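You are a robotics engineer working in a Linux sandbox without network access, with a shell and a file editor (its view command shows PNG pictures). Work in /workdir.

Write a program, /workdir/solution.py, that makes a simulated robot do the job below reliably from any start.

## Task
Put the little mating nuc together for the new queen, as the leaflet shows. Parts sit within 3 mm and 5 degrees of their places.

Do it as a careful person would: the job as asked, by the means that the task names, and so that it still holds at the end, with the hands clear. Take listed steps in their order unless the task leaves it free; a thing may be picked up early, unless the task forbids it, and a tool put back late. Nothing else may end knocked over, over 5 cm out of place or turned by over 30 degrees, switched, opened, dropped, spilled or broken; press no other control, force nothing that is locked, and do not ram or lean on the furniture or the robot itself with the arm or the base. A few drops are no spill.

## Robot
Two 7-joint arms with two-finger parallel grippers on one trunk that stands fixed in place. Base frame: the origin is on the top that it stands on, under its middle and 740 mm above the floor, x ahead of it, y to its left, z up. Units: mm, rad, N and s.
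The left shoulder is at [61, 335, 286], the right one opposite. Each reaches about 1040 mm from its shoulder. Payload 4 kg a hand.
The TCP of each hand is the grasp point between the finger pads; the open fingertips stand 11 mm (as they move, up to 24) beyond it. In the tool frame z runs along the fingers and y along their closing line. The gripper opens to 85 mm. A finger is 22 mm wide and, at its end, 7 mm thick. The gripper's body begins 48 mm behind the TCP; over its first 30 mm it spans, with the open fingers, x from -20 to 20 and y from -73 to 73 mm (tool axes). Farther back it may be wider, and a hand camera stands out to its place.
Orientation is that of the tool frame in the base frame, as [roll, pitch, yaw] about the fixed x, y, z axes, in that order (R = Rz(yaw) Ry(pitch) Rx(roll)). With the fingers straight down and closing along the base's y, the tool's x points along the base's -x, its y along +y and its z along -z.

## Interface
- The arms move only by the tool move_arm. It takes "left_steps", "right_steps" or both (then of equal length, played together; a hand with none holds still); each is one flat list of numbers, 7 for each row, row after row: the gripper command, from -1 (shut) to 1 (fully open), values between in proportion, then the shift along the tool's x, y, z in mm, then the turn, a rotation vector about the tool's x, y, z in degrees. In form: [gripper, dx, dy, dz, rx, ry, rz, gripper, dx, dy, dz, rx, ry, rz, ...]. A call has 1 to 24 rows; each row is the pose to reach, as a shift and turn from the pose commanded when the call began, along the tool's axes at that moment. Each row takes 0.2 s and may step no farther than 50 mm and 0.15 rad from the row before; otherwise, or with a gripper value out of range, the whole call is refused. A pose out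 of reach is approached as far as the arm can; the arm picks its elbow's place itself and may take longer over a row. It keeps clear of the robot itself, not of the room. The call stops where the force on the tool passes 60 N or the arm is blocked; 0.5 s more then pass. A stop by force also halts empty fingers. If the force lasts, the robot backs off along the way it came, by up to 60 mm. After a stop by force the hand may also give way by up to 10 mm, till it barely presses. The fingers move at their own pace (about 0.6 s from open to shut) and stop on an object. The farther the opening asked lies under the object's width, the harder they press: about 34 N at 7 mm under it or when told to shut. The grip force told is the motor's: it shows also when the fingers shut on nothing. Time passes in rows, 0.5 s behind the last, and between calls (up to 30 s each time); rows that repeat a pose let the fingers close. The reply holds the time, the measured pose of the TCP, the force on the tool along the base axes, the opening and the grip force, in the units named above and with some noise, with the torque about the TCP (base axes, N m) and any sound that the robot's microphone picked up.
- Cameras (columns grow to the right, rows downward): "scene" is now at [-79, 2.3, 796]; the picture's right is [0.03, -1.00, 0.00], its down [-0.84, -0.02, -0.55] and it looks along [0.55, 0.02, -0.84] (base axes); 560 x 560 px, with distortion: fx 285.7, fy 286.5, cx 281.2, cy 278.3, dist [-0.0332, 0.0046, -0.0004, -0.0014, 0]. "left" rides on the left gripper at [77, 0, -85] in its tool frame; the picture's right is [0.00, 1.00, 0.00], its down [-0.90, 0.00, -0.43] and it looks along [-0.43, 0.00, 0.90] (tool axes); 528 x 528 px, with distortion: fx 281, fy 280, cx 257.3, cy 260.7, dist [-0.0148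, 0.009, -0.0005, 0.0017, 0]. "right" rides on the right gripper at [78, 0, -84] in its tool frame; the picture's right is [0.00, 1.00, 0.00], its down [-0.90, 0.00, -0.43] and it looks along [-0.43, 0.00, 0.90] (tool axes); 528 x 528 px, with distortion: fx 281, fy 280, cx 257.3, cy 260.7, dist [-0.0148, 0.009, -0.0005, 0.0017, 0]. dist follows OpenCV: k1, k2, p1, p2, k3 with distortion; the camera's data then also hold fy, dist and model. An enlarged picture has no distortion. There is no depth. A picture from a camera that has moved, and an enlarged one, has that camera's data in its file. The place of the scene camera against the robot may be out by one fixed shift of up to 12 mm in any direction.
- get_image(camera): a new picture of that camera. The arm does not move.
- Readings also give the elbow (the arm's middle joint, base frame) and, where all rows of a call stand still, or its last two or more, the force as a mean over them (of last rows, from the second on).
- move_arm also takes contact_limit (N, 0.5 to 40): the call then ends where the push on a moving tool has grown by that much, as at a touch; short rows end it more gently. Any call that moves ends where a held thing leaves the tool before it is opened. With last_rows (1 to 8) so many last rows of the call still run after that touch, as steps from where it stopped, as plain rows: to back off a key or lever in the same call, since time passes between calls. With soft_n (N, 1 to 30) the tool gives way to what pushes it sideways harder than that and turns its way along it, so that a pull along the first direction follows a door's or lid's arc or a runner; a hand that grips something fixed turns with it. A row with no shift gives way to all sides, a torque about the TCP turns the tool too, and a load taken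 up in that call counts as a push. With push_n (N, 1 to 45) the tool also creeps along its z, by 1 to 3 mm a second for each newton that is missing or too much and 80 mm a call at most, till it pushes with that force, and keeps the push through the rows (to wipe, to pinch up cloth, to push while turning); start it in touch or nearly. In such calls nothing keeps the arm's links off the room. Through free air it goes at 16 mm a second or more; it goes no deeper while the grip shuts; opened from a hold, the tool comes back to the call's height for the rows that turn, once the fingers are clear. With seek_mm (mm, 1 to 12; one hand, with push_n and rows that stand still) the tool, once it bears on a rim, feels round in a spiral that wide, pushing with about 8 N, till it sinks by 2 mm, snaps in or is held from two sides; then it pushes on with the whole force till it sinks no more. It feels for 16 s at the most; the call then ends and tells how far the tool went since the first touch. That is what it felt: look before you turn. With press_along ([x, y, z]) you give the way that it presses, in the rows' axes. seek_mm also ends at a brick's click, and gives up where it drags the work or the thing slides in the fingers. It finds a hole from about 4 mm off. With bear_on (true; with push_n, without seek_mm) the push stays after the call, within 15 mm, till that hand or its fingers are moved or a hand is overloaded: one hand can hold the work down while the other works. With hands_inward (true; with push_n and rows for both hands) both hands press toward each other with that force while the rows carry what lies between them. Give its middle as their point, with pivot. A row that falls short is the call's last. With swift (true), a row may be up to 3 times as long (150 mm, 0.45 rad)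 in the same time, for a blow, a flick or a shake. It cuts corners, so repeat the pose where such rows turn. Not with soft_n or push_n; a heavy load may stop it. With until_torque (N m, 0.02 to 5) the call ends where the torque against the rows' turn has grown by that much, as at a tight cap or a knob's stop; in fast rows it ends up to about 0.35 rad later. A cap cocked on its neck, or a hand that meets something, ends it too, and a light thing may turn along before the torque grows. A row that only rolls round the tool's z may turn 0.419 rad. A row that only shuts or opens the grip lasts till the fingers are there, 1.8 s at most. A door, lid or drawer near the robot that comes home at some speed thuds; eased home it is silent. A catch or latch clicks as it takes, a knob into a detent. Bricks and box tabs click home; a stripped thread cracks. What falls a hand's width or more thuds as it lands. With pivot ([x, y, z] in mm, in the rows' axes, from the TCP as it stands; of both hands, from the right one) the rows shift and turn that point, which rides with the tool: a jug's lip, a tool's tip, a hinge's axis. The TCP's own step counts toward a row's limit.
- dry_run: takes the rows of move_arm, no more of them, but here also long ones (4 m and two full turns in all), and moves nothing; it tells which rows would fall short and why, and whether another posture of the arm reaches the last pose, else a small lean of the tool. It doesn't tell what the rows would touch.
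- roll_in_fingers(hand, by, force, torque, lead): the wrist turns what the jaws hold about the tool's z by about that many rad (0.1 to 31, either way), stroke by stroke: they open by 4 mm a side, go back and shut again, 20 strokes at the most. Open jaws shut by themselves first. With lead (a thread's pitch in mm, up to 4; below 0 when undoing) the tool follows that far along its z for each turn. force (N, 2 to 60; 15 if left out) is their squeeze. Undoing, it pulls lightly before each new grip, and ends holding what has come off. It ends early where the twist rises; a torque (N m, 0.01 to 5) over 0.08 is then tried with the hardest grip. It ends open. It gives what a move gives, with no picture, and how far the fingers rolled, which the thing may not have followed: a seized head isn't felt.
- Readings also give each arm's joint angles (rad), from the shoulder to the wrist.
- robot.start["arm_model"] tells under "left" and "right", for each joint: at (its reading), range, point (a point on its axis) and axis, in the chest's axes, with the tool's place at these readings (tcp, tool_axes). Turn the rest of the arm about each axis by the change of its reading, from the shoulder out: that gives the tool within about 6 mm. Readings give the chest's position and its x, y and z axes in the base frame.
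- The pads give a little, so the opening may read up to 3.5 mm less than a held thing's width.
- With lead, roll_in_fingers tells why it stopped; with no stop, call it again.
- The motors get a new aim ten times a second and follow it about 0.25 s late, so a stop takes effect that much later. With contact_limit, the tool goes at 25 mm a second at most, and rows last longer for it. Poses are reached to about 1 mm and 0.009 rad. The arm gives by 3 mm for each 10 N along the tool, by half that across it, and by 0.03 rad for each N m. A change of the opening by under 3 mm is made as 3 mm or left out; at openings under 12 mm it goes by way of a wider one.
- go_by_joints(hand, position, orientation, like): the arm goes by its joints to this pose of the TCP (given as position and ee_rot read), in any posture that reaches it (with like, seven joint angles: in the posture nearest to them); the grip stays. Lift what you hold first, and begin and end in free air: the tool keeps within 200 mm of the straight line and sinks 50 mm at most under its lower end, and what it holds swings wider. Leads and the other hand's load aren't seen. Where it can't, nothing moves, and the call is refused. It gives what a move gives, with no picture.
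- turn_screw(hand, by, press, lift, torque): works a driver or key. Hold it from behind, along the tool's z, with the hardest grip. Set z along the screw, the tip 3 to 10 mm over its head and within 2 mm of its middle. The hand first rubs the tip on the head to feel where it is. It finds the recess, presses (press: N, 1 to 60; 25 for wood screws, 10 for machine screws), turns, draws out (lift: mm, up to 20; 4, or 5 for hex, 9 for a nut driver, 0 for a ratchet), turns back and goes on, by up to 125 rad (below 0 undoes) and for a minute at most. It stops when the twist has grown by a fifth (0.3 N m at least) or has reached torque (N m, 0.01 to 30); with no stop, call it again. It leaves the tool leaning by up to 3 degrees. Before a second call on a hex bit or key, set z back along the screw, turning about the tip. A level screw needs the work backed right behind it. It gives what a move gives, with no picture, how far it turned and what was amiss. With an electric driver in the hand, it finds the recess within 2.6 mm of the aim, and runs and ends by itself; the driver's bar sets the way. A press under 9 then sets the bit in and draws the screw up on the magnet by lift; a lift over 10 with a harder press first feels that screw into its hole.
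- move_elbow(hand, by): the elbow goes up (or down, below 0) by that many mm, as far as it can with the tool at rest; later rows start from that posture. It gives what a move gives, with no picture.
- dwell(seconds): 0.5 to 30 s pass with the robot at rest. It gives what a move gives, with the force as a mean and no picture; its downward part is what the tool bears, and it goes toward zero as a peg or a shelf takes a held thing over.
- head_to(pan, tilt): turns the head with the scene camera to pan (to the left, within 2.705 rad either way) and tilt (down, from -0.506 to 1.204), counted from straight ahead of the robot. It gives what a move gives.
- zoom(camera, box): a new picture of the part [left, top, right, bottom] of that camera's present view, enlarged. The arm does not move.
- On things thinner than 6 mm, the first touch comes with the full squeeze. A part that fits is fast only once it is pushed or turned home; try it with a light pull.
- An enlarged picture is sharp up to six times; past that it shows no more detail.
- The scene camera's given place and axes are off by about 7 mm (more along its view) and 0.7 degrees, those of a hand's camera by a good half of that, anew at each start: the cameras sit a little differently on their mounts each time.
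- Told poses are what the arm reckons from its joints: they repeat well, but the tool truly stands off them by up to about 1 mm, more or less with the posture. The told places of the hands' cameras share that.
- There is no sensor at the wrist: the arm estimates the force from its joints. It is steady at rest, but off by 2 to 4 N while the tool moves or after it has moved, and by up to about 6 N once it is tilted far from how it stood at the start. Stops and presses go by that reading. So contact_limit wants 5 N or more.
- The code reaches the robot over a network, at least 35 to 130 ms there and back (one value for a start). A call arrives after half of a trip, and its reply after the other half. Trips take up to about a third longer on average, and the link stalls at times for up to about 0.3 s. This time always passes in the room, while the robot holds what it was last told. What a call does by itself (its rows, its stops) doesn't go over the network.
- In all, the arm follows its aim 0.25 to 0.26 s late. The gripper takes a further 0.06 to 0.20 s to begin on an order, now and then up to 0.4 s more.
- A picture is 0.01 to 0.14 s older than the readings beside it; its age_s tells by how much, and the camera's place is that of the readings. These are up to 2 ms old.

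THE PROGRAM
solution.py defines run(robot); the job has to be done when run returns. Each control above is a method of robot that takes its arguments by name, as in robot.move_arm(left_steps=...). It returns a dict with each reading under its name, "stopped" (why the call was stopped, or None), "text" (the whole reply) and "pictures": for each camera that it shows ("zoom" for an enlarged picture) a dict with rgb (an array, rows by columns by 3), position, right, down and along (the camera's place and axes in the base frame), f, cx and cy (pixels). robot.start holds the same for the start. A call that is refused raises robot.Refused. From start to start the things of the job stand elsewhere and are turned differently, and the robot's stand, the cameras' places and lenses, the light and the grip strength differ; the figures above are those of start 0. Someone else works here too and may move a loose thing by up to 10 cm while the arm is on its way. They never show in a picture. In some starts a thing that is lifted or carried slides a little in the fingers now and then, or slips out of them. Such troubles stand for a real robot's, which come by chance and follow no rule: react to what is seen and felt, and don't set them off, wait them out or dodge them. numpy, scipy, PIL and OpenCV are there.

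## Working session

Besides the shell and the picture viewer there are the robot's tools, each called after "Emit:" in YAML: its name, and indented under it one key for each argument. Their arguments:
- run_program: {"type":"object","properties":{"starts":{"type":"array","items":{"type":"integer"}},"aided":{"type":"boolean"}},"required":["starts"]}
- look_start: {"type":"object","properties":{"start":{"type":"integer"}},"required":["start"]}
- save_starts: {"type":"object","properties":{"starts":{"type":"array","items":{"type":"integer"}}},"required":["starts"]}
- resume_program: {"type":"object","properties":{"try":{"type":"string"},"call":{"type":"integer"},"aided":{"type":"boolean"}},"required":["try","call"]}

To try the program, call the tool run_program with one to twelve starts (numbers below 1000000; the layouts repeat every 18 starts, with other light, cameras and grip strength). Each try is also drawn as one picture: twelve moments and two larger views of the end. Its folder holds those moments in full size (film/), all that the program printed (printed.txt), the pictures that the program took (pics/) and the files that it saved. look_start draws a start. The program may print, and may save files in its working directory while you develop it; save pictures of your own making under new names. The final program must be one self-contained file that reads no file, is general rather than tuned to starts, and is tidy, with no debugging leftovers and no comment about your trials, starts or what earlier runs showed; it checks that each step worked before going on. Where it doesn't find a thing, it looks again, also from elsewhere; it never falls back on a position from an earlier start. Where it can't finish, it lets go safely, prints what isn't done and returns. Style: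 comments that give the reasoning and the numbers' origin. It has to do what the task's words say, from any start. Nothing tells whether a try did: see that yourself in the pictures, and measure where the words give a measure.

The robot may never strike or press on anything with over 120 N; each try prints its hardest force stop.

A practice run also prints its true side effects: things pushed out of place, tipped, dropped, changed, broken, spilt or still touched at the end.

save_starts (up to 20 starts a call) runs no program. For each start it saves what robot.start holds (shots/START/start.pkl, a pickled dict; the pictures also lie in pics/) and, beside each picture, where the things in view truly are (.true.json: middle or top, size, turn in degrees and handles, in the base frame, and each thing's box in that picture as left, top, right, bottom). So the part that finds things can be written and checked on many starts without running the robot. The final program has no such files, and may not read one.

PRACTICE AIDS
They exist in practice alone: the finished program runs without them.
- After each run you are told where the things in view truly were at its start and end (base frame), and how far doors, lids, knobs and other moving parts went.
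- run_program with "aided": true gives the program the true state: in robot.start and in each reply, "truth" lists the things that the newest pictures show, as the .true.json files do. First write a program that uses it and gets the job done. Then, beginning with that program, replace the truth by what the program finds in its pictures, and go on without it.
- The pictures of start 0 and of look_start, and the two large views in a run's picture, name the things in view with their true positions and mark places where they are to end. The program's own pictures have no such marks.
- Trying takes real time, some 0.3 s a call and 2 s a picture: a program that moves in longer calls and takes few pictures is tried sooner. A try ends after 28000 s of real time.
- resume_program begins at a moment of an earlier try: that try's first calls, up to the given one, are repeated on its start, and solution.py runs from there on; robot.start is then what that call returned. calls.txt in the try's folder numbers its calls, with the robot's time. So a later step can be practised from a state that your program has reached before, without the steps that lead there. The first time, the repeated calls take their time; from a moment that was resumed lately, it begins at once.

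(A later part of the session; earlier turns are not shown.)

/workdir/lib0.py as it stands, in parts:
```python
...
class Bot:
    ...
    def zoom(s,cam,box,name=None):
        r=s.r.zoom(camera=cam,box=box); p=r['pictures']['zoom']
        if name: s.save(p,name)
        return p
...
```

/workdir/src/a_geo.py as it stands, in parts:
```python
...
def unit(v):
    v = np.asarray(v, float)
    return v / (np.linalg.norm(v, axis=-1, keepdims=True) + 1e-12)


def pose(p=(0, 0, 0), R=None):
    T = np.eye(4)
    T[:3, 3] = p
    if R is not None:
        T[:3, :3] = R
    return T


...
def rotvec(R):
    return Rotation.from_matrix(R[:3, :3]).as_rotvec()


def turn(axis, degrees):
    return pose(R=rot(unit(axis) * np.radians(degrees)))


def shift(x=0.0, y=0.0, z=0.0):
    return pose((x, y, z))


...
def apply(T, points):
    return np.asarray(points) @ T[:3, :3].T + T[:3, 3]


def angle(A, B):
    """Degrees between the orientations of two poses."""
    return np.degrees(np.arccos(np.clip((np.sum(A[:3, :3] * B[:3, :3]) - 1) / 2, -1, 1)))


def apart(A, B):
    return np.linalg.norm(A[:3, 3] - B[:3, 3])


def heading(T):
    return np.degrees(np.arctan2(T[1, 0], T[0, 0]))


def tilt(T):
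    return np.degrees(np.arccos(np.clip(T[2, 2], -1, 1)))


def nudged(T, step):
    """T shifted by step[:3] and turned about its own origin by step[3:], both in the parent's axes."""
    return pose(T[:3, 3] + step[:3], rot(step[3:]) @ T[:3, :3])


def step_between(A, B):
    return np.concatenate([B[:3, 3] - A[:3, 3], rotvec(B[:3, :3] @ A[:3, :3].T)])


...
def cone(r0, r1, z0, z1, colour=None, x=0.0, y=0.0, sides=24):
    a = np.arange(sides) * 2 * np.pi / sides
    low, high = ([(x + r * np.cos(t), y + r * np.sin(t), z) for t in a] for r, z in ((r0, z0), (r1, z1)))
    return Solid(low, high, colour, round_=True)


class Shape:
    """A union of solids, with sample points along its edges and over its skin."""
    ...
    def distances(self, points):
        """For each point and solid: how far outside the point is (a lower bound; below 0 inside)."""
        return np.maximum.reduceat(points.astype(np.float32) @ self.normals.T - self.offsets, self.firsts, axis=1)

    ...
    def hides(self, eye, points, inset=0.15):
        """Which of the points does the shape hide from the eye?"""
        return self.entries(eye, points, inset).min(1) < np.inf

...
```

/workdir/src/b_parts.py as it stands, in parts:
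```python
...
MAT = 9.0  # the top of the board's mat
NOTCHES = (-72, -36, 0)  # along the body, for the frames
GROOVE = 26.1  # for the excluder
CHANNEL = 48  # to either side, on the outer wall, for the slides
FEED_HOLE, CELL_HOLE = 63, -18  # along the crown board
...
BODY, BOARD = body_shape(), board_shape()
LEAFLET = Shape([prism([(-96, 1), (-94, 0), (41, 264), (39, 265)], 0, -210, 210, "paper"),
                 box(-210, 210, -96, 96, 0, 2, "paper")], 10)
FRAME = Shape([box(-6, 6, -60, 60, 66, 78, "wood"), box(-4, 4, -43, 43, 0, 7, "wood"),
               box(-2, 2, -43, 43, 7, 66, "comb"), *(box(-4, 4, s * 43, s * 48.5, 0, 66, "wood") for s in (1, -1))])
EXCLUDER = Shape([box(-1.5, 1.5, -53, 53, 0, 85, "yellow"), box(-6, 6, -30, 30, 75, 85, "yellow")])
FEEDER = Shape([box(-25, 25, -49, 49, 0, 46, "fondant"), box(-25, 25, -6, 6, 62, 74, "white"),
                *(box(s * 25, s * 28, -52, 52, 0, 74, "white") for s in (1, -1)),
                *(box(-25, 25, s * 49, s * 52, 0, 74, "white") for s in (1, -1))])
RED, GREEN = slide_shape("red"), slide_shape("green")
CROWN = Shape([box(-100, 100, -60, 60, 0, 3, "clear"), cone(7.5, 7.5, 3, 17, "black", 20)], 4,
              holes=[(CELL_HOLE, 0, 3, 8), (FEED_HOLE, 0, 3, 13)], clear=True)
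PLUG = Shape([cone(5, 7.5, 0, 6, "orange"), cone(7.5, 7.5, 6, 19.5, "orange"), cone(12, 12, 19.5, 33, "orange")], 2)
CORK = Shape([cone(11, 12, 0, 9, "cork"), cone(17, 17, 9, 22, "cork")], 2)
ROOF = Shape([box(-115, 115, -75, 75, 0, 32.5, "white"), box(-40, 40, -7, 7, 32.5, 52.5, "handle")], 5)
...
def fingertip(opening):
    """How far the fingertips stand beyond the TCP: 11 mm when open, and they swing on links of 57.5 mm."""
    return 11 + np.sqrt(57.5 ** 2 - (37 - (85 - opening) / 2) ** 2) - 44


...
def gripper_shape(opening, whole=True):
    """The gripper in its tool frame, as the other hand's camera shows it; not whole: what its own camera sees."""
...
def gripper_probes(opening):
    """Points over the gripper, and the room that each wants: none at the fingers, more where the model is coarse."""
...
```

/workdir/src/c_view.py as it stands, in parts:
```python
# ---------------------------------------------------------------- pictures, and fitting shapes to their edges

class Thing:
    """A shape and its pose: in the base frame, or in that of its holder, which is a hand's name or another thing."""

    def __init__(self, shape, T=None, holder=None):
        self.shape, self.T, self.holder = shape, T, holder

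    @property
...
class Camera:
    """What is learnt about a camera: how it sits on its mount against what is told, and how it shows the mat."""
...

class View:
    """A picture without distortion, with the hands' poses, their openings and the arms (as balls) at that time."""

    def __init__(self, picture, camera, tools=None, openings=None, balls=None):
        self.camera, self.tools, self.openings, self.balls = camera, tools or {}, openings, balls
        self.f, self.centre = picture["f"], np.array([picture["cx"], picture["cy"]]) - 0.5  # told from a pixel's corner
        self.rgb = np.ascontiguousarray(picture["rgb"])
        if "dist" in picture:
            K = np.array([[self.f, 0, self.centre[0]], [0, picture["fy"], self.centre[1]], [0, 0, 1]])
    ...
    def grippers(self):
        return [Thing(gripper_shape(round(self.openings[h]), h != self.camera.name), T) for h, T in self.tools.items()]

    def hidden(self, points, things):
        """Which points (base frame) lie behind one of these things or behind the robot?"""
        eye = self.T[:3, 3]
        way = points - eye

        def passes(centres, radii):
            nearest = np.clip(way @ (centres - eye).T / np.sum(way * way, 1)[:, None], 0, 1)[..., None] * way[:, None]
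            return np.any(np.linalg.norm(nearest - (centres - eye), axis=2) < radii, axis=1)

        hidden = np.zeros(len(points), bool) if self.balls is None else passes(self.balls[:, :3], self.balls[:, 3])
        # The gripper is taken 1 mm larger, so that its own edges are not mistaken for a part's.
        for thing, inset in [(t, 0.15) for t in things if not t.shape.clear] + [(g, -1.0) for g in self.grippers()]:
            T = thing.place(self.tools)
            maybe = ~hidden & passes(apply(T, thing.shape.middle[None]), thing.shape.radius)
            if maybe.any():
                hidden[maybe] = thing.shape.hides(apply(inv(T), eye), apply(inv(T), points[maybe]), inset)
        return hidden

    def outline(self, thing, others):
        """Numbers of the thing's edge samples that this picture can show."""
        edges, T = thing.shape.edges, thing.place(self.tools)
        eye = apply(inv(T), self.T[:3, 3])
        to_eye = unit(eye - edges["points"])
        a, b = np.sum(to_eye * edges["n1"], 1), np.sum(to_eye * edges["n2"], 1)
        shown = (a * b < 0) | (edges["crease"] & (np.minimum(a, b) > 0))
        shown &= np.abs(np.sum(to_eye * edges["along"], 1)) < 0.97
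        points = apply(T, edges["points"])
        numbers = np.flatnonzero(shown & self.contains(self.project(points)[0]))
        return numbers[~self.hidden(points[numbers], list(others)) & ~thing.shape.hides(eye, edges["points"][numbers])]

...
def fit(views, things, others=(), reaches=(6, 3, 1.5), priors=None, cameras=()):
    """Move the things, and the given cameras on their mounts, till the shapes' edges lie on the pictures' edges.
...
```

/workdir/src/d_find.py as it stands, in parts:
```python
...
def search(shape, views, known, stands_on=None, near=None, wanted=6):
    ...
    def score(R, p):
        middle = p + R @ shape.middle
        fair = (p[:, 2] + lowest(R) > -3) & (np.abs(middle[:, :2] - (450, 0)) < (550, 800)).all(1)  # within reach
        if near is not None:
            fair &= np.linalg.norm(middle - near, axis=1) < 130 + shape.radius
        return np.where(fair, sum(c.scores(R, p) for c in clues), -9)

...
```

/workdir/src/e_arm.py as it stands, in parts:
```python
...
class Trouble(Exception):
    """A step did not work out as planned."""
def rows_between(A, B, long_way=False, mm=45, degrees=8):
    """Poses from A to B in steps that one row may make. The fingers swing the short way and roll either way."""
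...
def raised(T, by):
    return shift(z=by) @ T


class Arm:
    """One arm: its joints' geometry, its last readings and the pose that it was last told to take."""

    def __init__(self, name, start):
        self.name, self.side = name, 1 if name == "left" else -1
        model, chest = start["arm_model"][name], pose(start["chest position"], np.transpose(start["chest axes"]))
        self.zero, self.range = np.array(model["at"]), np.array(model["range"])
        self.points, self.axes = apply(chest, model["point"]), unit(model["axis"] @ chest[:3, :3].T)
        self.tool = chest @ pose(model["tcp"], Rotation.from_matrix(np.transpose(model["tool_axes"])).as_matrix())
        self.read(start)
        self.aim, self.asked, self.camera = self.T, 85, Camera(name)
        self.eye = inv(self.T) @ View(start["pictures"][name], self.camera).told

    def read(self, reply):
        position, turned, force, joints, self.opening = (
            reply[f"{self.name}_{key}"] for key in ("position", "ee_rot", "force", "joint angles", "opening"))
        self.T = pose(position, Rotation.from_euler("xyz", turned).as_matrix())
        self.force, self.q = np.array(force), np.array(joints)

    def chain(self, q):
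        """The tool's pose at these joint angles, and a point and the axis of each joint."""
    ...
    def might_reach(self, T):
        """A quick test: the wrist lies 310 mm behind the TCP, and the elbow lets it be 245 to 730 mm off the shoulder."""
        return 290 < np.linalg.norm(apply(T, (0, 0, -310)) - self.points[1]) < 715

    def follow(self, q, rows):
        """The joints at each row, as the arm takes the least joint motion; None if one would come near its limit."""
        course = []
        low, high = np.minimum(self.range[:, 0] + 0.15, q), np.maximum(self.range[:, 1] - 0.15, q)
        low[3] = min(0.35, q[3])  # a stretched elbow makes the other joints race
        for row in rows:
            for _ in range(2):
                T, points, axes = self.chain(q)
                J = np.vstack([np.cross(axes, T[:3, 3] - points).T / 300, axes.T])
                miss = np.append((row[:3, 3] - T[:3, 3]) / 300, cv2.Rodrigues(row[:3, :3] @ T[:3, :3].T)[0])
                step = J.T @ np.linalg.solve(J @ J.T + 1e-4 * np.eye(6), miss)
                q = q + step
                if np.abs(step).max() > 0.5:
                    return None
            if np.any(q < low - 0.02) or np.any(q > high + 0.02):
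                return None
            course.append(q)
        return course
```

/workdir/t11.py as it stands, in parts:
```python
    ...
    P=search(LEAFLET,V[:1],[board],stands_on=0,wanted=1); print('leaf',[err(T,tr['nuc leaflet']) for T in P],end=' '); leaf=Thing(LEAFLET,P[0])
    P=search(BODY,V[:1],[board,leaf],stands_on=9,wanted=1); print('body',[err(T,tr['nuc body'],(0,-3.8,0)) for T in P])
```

```bash
cd /workdir && python - <<'E'
s=open('src/c_view.py').read()
a=s.index('    def hidden(self, points, things):'); b=s.index('    def outline(')
s=s[:a]+'''    def hidden(self, points, things):
        """Which points lie behind one of these things or the robot? The grippers are taken 1 mm larger, so that their
        edges are not mistaken for a part's."""
        eye = self.T[:3, 3]
        return (covered(eye, points, things, self.tools, self.balls)
                | covered(eye, points, self.grippers(), self.tools, inset=-1.0))

'''+s[b:]
s=s.replace('''class View:''','''def covered(eye, points, things, tools, balls=None, inset=0.15):
    """Which points (base frame) do these things and balls hide from the eye?"""
    way = points - eye

    def passes(centres, radii):
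        nearest = np.clip(way @ (centres - eye).T / np.sum(way * way, 1)[:, None], 0, 1)[..., None] * way[:, None]
        return np.any(np.linalg.norm(nearest - (centres - eye), axis=2) < radii, axis=1)

    hidden = np.zeros(len(points), bool) if balls is None else passes(balls[:, :3], balls[:, 3])
    for thing in things:
        T = thing.place(tools)
        maybe = ~hidden & passes(apply(T, thing.shape.middle[None]), thing.shape.radius)
        if maybe.any() and not thing.shape.clear:
            hidden[maybe] = thing.shape.hides(apply(inv(T), eye), apply(inv(T), points[maybe]), inset)
    return hidden


class View:''')
s=s.replace('''    def __init__(self, shape, T=None, holder=None):
        self.shape, self.T, self.holder = shape, T, holder
''','''    def __init__(self, shape, T=None, holder=None, slack=0):
        self.shape, self.T, self.holder = shape, T, holder
        self.slack = slack  # extra room to keep from it, where its pose is known only roughly
''')
open('src/c_view.py','w').write(s)
s=open('src/d_find.py').read()
s=s.replace("fair &= np.linalg.norm(middle - near, axis=1) < 130 + shape.radius","fair &= np.linalg.norm(middle[:, :2] - near[:2], axis=1) < 130 + shape.radius")
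open('src/d_find.py','w').write(s)
s=open('src/b_parts.py').read()
s=s.replace('''FRAME = Shape(''','''MAST = Shape([cone(55, 55, 0, 850, x=-15, sides=12)], 30)  # it carries the scene camera
FRAME = Shape(''')
open('src/b_parts.py','w').write(s)
E
cat > src/f_grips.py <<'E'
# ---------------------------------------------------------------- ways to hold the parts, and their places in the nuc

class Grip:
    """The tool's pose in a part's frame, the width between the pads, and how much the grip is disliked."""

    def __init__(self, T, width, cost):
        self.T, self.width, self.cost = T, width, cost


def grips(anchors, closing, width, approaches, beyond, leans=(0,), cost=0.0):
    """Grips with the fingertips so far beyond an anchor, leaning about the closing line, the camera on either side."""
    found = []
    for anchor, approach, lean, side in itertools.product(anchors, approaches, leans, (1, -1)):
        y, z = side * unit(closing), apply(turn(closing, lean), approach)
        T = pose(anchor + (beyond - fingertip(width)) * z, np.c_[np.cross(y, z), y, z])
        found.append(Grip(T, width, cost + abs(lean) / 25))
    return found


def round_grips(anchor, width, approach, beyond, leans, cost=0.0):
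    return [grip for a in np.radians([0, 45, 90, 135])
            for grip in grips([anchor], (np.cos(a), np.sin(a), 0), width, [approach], beyond, leans, cost)]


SLIGHT, WIDE = (0, 12, -12, 25, -25), (0, 20, -20, 40, -40)
ANY = (0, 22, -22, 45, -45, 67, -67, 90, -90)

# The bars are held by their top 8 mm only: deeper, the fingers' links would meet the nuc's ledge or the next part.
# The costly grips serve to take up a part that lies on its side, for the other hand to take it over.
FRAME_GRIPS = (grips([(0, 0, 74)], EX, 12, [-EZ], 4, SLIGHT)
               + grips([(0, y, 74) for y in (-30, 30)], EX, 12, [-EZ], 4, WIDE, 3)
               + grips([(0, y, 39) for y in (-28, 0, 28)], EZ, 78, [EX, -EX], 2.5, SLIGHT, 4)
               + grips([(0, y, 72) for y in (-61, 61)], EZ, 12, [EX, -EX], 3, (0,), 6)
               + grips([(0, 45, 30)], EX, 8, [-EY], 4, WIDE, 4) + grips([(0, -45, 30)], EX, 8, [EY], 4, WIDE, 4)
               + grips([(0, 0, 4)], EX, 8, [EZ], 4, WIDE, 4))
EXCLUDER_GRIPS = (grips([(0, 0, 81)], EX, 12, [-EZ], 4, SLIGHT)
                  + grips([(0, y, 81) for y in (-20, 20)], EX, 12, [-EZ], 4, WIDE, 3)
                  + grips([(2.3, y, 80) for y in (-20, 20)], EZ, 10, [-EX], 0, (0,), 6)
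                  + grips([(-2.3, y, 80) for y in (-20, 20)], EZ, 10, [EX], 0, (0,), 6)
                  + grips([(0, 48, 35)], EX, 3, [-EY], 8, WIDE, 4) + grips([(0, -48, 35)], EX, 3, [EY], 8, WIDE, 4)
                  + grips([(0, 0, 5)], EX, 3, [EZ], 8, WIDE, 4))
FEEDER_GRIPS = (grips([(0, 0, 68)], EY, 12, [-EZ], 4, SLIGHT)
                + grips([(0, y, 66) for y in (-28, 28)], EX, 56, [-EZ], 6, WIDE, 4))
SLIDE_GRIPS = (grips([(0, -15.5, 67)], EX, 14, [apply(turn(EX, 10), -EZ)], 5, (0, -10, 15, 35, 55, 80))
               + grips([(0, 0, z) for z in (18, 30, 42, 54)], EX, 48, [EY, -EY], 4, WIDE, 2)
               + grips([(0, 0, 6)], EX, 48, [EZ], 8, WIDE, 2)
               + grips([(x, 0, 37) for x in (-12, 12)], EZ, 74, [EY, -EY], 3, SLIGHT, 4)
               + grips([(18, 0, 25)], EY, 3, [-EX], 8, WIDE, 2) + grips([(-18, 0, 25)], EY, 3, [EX], 8, WIDE, 2)
               + grips([(0, 0, 6)], EY, 3, [EZ], 8, WIDE, 2))
CROWN_GRIPS = round_grips((20, 0, 11), 15, -EZ, 5, SLIGHT[:3])
for crown_grip in CROWN_GRIPS:  # from over the near end, the camera sees three of the clear board's edges
    crown_grip.cost += 1.5 * (1 - crown_grip.T[0, 0])
PLUG_GRIPS = round_grips((0, 0, 27), 24, -EZ, 4, ANY) + round_grips((0, 0, 9), 15, EZ, 3, ANY, 3)
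CORK_GRIPS = round_grips((0, 0, 16), 34, -EZ, 4, ANY) + round_grips((0, 0, 4), 24, EZ, 3, SLIGHT[:3], 3)
ROOF_GRIPS = grips([(0, 0, 44)], EY, 14, [-EZ], 6, SLIGHT)


class Part(Thing):
    """A part and what is to become of it.

    seat: its origin in the body's frame when it is in. turns: the headings in which it fits there. stops: offsets from
    the seat at which it is looked at on its way in; the second is just above where it first has to fit. nudges: the
    directions in which that fit is tight. homes: its poses in the board's racks.
    """

    def __init__(self, name, shape, grips_, seat, turns, stops, nudges, homes=()):
        super().__init__(shape)
        self.name, self.grips, self.nudges, self.homes = name, grips_, nudges, homes
        self.seats = [pose(seat) @ turn(EZ, degrees) for degrees in turns]
        self.stops = [np.array(stop if np.ndim(stop) else (0, 0, stop), float) for stop in stops]
        self.round = len(turns) > 2
        self.grip, self.views = None, []


def list_steps():
    """The leaflet's steps in their order; within a step the order is free."""
    both, any_way = (0, 180), range(0, 360, 45)
    slides = [Part(name, shape, SLIDE_GRIPS, (x, -70.3, 8), (0,), [(0, -3, 115), 45, 32], [EY, EX],
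                   [shift(rack, -115, MAT) @ turn(EZ, a) for a in both])
              for name, shape, x, rack in (("vent slide", GREEN, CHANNEL, -20), ("entrance slide", RED, -CHANNEL, -95))]
    return [
        [Part("queen excluder", EXCLUDER, EXCLUDER_GRIPS, (GROOVE, 0, 12), both, [118, 91, 76, 62], [EX, EY],
              [shift(-349, -75, MAT)])],
        [Part("feeder", FEEDER, FEEDER_GRIPS, (63.1, 0, 12), both, [118, 91, 74], [EY, EX])],
        [Part("comb frame", FRAME, FRAME_GRIPS, (x, 0, 19), both, [110, 26, 16], [EY], [shift(rack, -75, MAT)])
         for x, rack in zip(NOTCHES, (-175, -233, -291))],
        slides,
        [Part("crown board", CROWN, CROWN_GRIPS, (0, 0, 99), (0,), [45, 12], [EY, EX],
              [shift(275, -88, 19) @ turn(EZ, a) for a in both])],
        [Part("cork", CORK, CORK_GRIPS, (FEED_HOLE, 0, 93), any_way, [45, 13], [EX, EY], [shift(118, -120, 22)]),
         Part("cell plug", PLUG, PLUG_GRIPS, (CELL_HOLE, 0, 82.5), any_way, [55, 24], [EX, EY], [shift(50, -120, 11)])],
        [Part("roof", ROOF, ROOF_GRIPS, (0, 0, 85), both, [70, 42], [EY, EX])],
    ]


E
cat > src/g_cell.py <<'E'
# ---------------------------------------------------------------- moving and looking

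DOWN = pose(R=np.diag([-1.0, 1.0, -1.0]))  # fingers straight down


def lean(T):
    """Degrees by which a tool's fingers point off straight down."""
    return 180 - tilt(T)


def backed(T, by):
    return T @ shift(z=-by)


class Cell:
    """The robot among the things on the table: it knows where they are, moves clear of them and looks at them."""

    def __init__(self, robot):
        self.robot = robot
        self.arms = {name: Arm(name, robot.start) for name in ("left", "right")}
        self.scene = Camera("scene")
        self.board, self.leaflet, self.body = Thing(BOARD), Thing(LEAFLET, slack=25), Thing(BODY)
        self.body.name = "nuc body"
        self.steps = list_steps()
        self.parts = [part for step in self.steps for part in step]
        self.mast = Thing(MAST, np.eye(4))

    def other(self, arm):
        return self.arms["left" if arm.name == "right" else "right"]

    def tools(self):
        return {name: arm.T for name, arm in self.arms.items()}

    def things(self, *but):
        """All things whose poses are known, but these."""
        return [t for t in (self.board, self.leaflet, self.body, *self.parts) if t.T is not None and t not in but
                and t.holder not in but]

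    def load(self, arm):
        return next((part for part in self.parts if part.holder == arm.name), None)

    # ---- room

    def gap(self, T, opening, obstacles, load=None):
        """The narrowest gap, up to 40 mm, from a gripper at T and its load (a thing in the tool frame) to the table
        and the obstacles."""
        points, room = gripper_probes(round(opening))
        if load is not None:
            points = np.vstack([points, apply(load.T, load.shape.probes)])
            room = np.append(room, np.zeros(len(load.shape.probes)))
        gap = min(40, (points @ T[2, :3] + T[2, 3] - room).min())
        for thing in obstacles:
            shape, relative = thing.shape, inv(thing.place(self.tools())) @ T
            reach = np.maximum(shape.high - shape.middle, 0) + 45 + thing.slack
            if np.any(np.abs(apply(relative, (0, 0, -50)) - shape.middle) > reach + 200):
                continue
            local = apply(relative, points)
            near = np.all(np.abs(local - shape.middle) < reach, 1)
            if near.any():
                gap = min(gap, (shape.distance(local[near]) - room[near]).min() - thing.slack)
                if gap < 15 and shape.radius < 100:  # a thin part could slip between the gripper's probes
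                    gap = min(gap, gripper_shape(round(opening)).distance(apply(inv(relative), shape.probes)).min())
        return gap

    def obstacles(self, arm, *but):
        """What this arm has to keep clear of: the things, the mast and the other hand."""
        other = self.other(arm)
        return self.things(self.load(arm), *but) + [self.mast, Thing(gripper_shape(round(other.asked)), other.T)]

    def links_clear(self, arm, q):
        mine, theirs = arm.balls(q)[6:, :3], self.other(arm).balls(self.other(arm).q)[:, :3]
        mine = np.vstack([mine, apply(arm.chain(q)[0], [(60, 0, -110), (0, 0, -90)])])
        return (np.linalg.norm(mine[:, None] - theirs, axis=2).min() > 125 and mine[:-2, 2].min() > 130
                and (self.leaflet.T is None or LEAFLET.distance(apply(inv(self.leaflet.T), mine[:-2])).min() > 70))

    def route(self, arm, goal, start=None, q=None, load=None):
        """Rows to the goal through free air, and the joints there; None if there is no way.

        The straight way is tried first, then ways up, over and down, each with the wrist rolling either way round.
        """
        start, q, load = (arm.T, arm.q, self.load(arm)) if start is None else (start, q, load)
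        obstacles, opening = self.obstacles(arm, load), arm.opening
        points = gripper_probes(round(opening))[0]
        if load is not None:
            points = np.vstack([points, apply(load.T, load.shape.corners)])
        ends = (start, goal)
        lows = [apply(T, points)[:, 2].min() for T in ends]
        near = [min(12, self.gap(T, opening, obstacles, load) - 1.5) for T in ends]
        # What isn't modelled, or has been moved unseen, is 116 mm high at most; the leaflet is 265 mm high.
        for height in (0, 135, 200, 310)[int(min(lows) < 125 and apart(start, goal) > 130):]:
            up, over = (arm.pulled_in(raised(T, height - low)) if low < height else T for T, low in zip(ends, lows))
            for long_way in (False, True):
                legs = [rows_between(start, up) + [up] if up is not start else [], rows_between(up, over, long_way),
                        [over] + rows_between(over, goal) if over is not goal else []]
                wanted = np.repeat([near[0], 12 if height else min(near), near[1]], [len(leg) for leg in legs])
                rows = sum(legs, [])
                course = arm.follow(q, rows)
                if course is None:
                    continue
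                halves = [nudged(A, step_between(A, B) / 2) for A, B in zip([start] + rows, rows)]
                wanted = np.minimum(wanted, np.maximum(min(near), [min(apart(T, E) for E in ends) / 4 for T in halves]))
                if (all(self.gap(T, opening, obstacles, load) >= w for *pair, w in zip(rows, halves, wanted) for T in pair)
                        and all(self.links_clear(arm, joints) for joints in course[::-2])):
                    return rows, course[-1]
        return None

    # ---- moves

    def take_in(self, reply):
        for arm in self.arms.values():
            arm.read(reply)
            part = self.load(arm)
            if part is not None and arm.asked == 0 and arm.opening < max(part.grip.width - 5, 0.5):
                part.T, part.holder, part.views = part.place(self.tools()), None, []
                part.lost = True
                raise Trouble(f"the {part.name} has left the fingers")

    def play(self, arm, rows, **options):
        """Run the tool through these poses; tells why the robot stopped early, or None."""
        for first in range(0, len(rows), 20):  # 20 rows turn by less than half a turn
            moves = [inv(arm.T) @ row for row in rows[first:first + 20]]
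            steps = [float(x) for M in moves for x in (arm.asked / 42.5 - 1, *M[:3, 3], *np.degrees(rotvec(M)))]
            reply = self.robot.move_arm(**{f"{arm.name}_steps": steps}, **options)
            self.take_in(reply)
            if reply["stopped"]:
                return reply["stopped"]
        return None

    def jaws(self, arm, opening):
        arm.asked = min(opening, 85)
        self.play(arm, [arm.T])

    def shift_to(self, arm, goal, mm=0.4):
        """A short straight move, repeated against the joints' friction till the readings are at the goal."""
        for _ in range(3):
            if apart(arm.T, goal) + 1.5 * angle(arm.T, goal) < mm:
                return
            stopped = self.play(arm, rows_between(arm.T, goal, mm=25))
            if stopped:
                raise Trouble(f"the {arm.name} hand was stopped: {stopped}")

    def feel_to(self, arm, goal, force=7, mm=5):
        """A slow straight move that ends at a touch; tells whether it got there."""
        return self.play(arm, rows_between(arm.T, goal, mm=mm), contact_limit=force) is None

    def travel(self, arm, goal, rows=None):
        if rows is None:
            rows = (self.route(arm, goal) or [None])[0]
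        if rows is None:
            raise Trouble(f"the {arm.name} hand has no free way")
        stopped = self.play(arm, rows)
        if stopped or apart(arm.T, goal) > 12 or angle(arm.T, goal) > 3:
            raise Trouble(f"the {arm.name} hand did not arrive: {stopped or 'it fell short'}")

    def park(self, arm, tidy=False):
        """Put the hand out to its side, above the leaflet's height, and set its joints mid-range where need be."""
        place = shift(440, 420 * arm.side, 350)
        if apart(arm.T, place) > 20:
            roll = heading(pose(R=Rotation.align_vectors([-EZ], [arm.T[:3, 2]])[0].as_matrix()) @ arm.T @ DOWN)
            for more in (0, 60, -60, 120, -120, 180):
                goal = place @ turn(EZ, roll + more) @ DOWN
                way = self.route(arm, goal)
                if way:
                    self.travel(arm, goal, way[0])
                    break
            else:
                self.play(arm, rows_between(arm.T, arm.pulled_in(raised(arm.T, max(0, 370 - arm.T[2, 3])))))
                tidy = True
        if (tidy or np.abs(arm.q[[0, 2, 4]]).max() > 1.7 or arm.q[[1, 5]].min() < 0) and self.load(arm) is None:
            turned = Rotation.from_matrix((turn(EZ, 140) @ DOWN)[:3, :3]).as_euler("xyz")
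            self.take_in(self.robot.go_by_joints(hand=arm.name, position=place[:3, 3].tolist(), orientation=turned.tolist(),
                                                 like=[-0.2 * arm.side, 0.3, 0, 1.4, 0, 1.4, 0]))

    # ---- looks

    def look(self, arm, target=None, radius=None):
        """A picture from a hand's camera (or with None from the scene camera), enlarged round a target if given."""
        camera = arm.camera if arm else self.scene
        first = self.robot.start["pictures"][camera.name]
        size = len(first["rgb"])
        centre, half = np.full(2, size / 2), size / 2
        if target is not None:
            T = (arm.T @ arm.eye if arm else View(first, camera).told) @ camera.mount
            *across, depth = apply(inv(T), target)
            half = np.clip(radius * first["f"] / max(depth, 1), size / 12, size / 2)
            centre = np.clip((first["cx"], first["cy"]) + first["f"] * np.array(across) / max(depth, 1), half, size - half)
        picture = self.robot.zoom(camera=camera.name, box=[*map(float, centre - half), *map(float, centre + half)])
        balls = np.vstack([a.balls(a.q)[:None if a is not arm else -4] for a in self.arms.values()])
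        view = View(picture["pictures"]["zoom"], camera, None, {n: a.opening for n, a in self.arms.items()}, balls)
        if arm:
            arm.T = view.told @ inv(arm.eye)
        view.tools = self.tools()
        return view

    def go_and_see(self, arm, points, earlier=(), slants=(35,), distances=(220, 300), subjects=(), room=15):
        """Bring the hand's camera to where it sees these points well, from another side than the earlier views."""
        target, options = (points.min(0) + points.max(0)) / 2, []
        for azimuth, slant, distance in itertools.product(range(0, 360, 30), slants, distances):
            # The target is put 13.5 degrees off the tool's axis, where the fingers hide the least around it.
            T = turn(EZ, azimuth) @ turn(EY, 13.5 - slant) @ DOWN
            sight = apply(T @ turn(EY, -13.5), EZ)
            T[:3, 3] = target - distance * sight - T[:3, :3] @ arm.eye[:3, 3]
            alike = max([unit(target - view.T[:3, 3]) @ sight for view in earlier], default=0)
            if arm.might_reach(T):
                options.append((apart(arm.T, T) / 400 + angle(arm.T, T) / 150 + 12 * max(alike - 0.65, 0)
                                + (distance - distances[0]) / 100 + abs(slant - slants[0]) / 30 + RANDOM.random() / 3, T))
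        obstacles, good = self.obstacles(arm), []
        other = self.other(arm)
        for cost, T in sorted(options, key=lambda option: option[0]):
            if len(good) < 14 and self.gap(T, arm.opening, obstacles, self.load(arm)) > room:
                hidden = covered(apply(T, arm.eye[:3, 3]), points, [t for t in obstacles if t not in subjects],
                                 self.tools(), other.balls(other.q))
                good.append((cost + 5 * hidden.mean(), T))
        for _, T in sorted(good, key=lambda option: option[0]):
            way = self.route(arm, T)
            if way:
                return self.travel(arm, T, way[0])
        raise Trouble(f"the {arm.name} hand finds no place to look from")

    def free_arm_for(self, point):
        """The empty hand that is nearer to a point; the other one, if it is empty too, makes room."""
        arm = min((a for a in self.arms.values() if self.load(a) is None),
                  key=lambda a: np.linalg.norm(a.points[1] - point) + np.linalg.norm(a.T[:3, 3] - point) / 4)
        if self.load(self.other(arm)) is None:
            self.park(self.other(arm))
        return arm


E
python - <<'E'
s=open('/workdir/src/e_arm.py').read()
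s=s.replace('''        self.aim, self.asked, self.camera = self.T, 85, Camera(name)''','''        self.asked, self.camera = 85, Camera(name)''')
s=s.replace('''    """One arm: its joints' geometry, its last readings and the pose that it was last told to take."""''','''    """One arm: its joints' geometry, its camera, its last readings and the opening that it was last asked for."""''')
s=s.replace('''    def follow(self''','''    def pulled_in(self, T):
        """The pose, drawn level toward the shoulder as far as it needs to be within reach."""
        *level, up = apply(T, (0, 0, -310)) - self.points[1]
        excess = np.linalg.norm(level) - np.sqrt(max(700 ** 2 - up ** 2, 0))
        return shift(*(-unit(level) * max(excess, 0))) @ T

    def follow(self''')
open('/workdir/src/e_arm.py','w').write(s)
E
```

```text
(no output)
```

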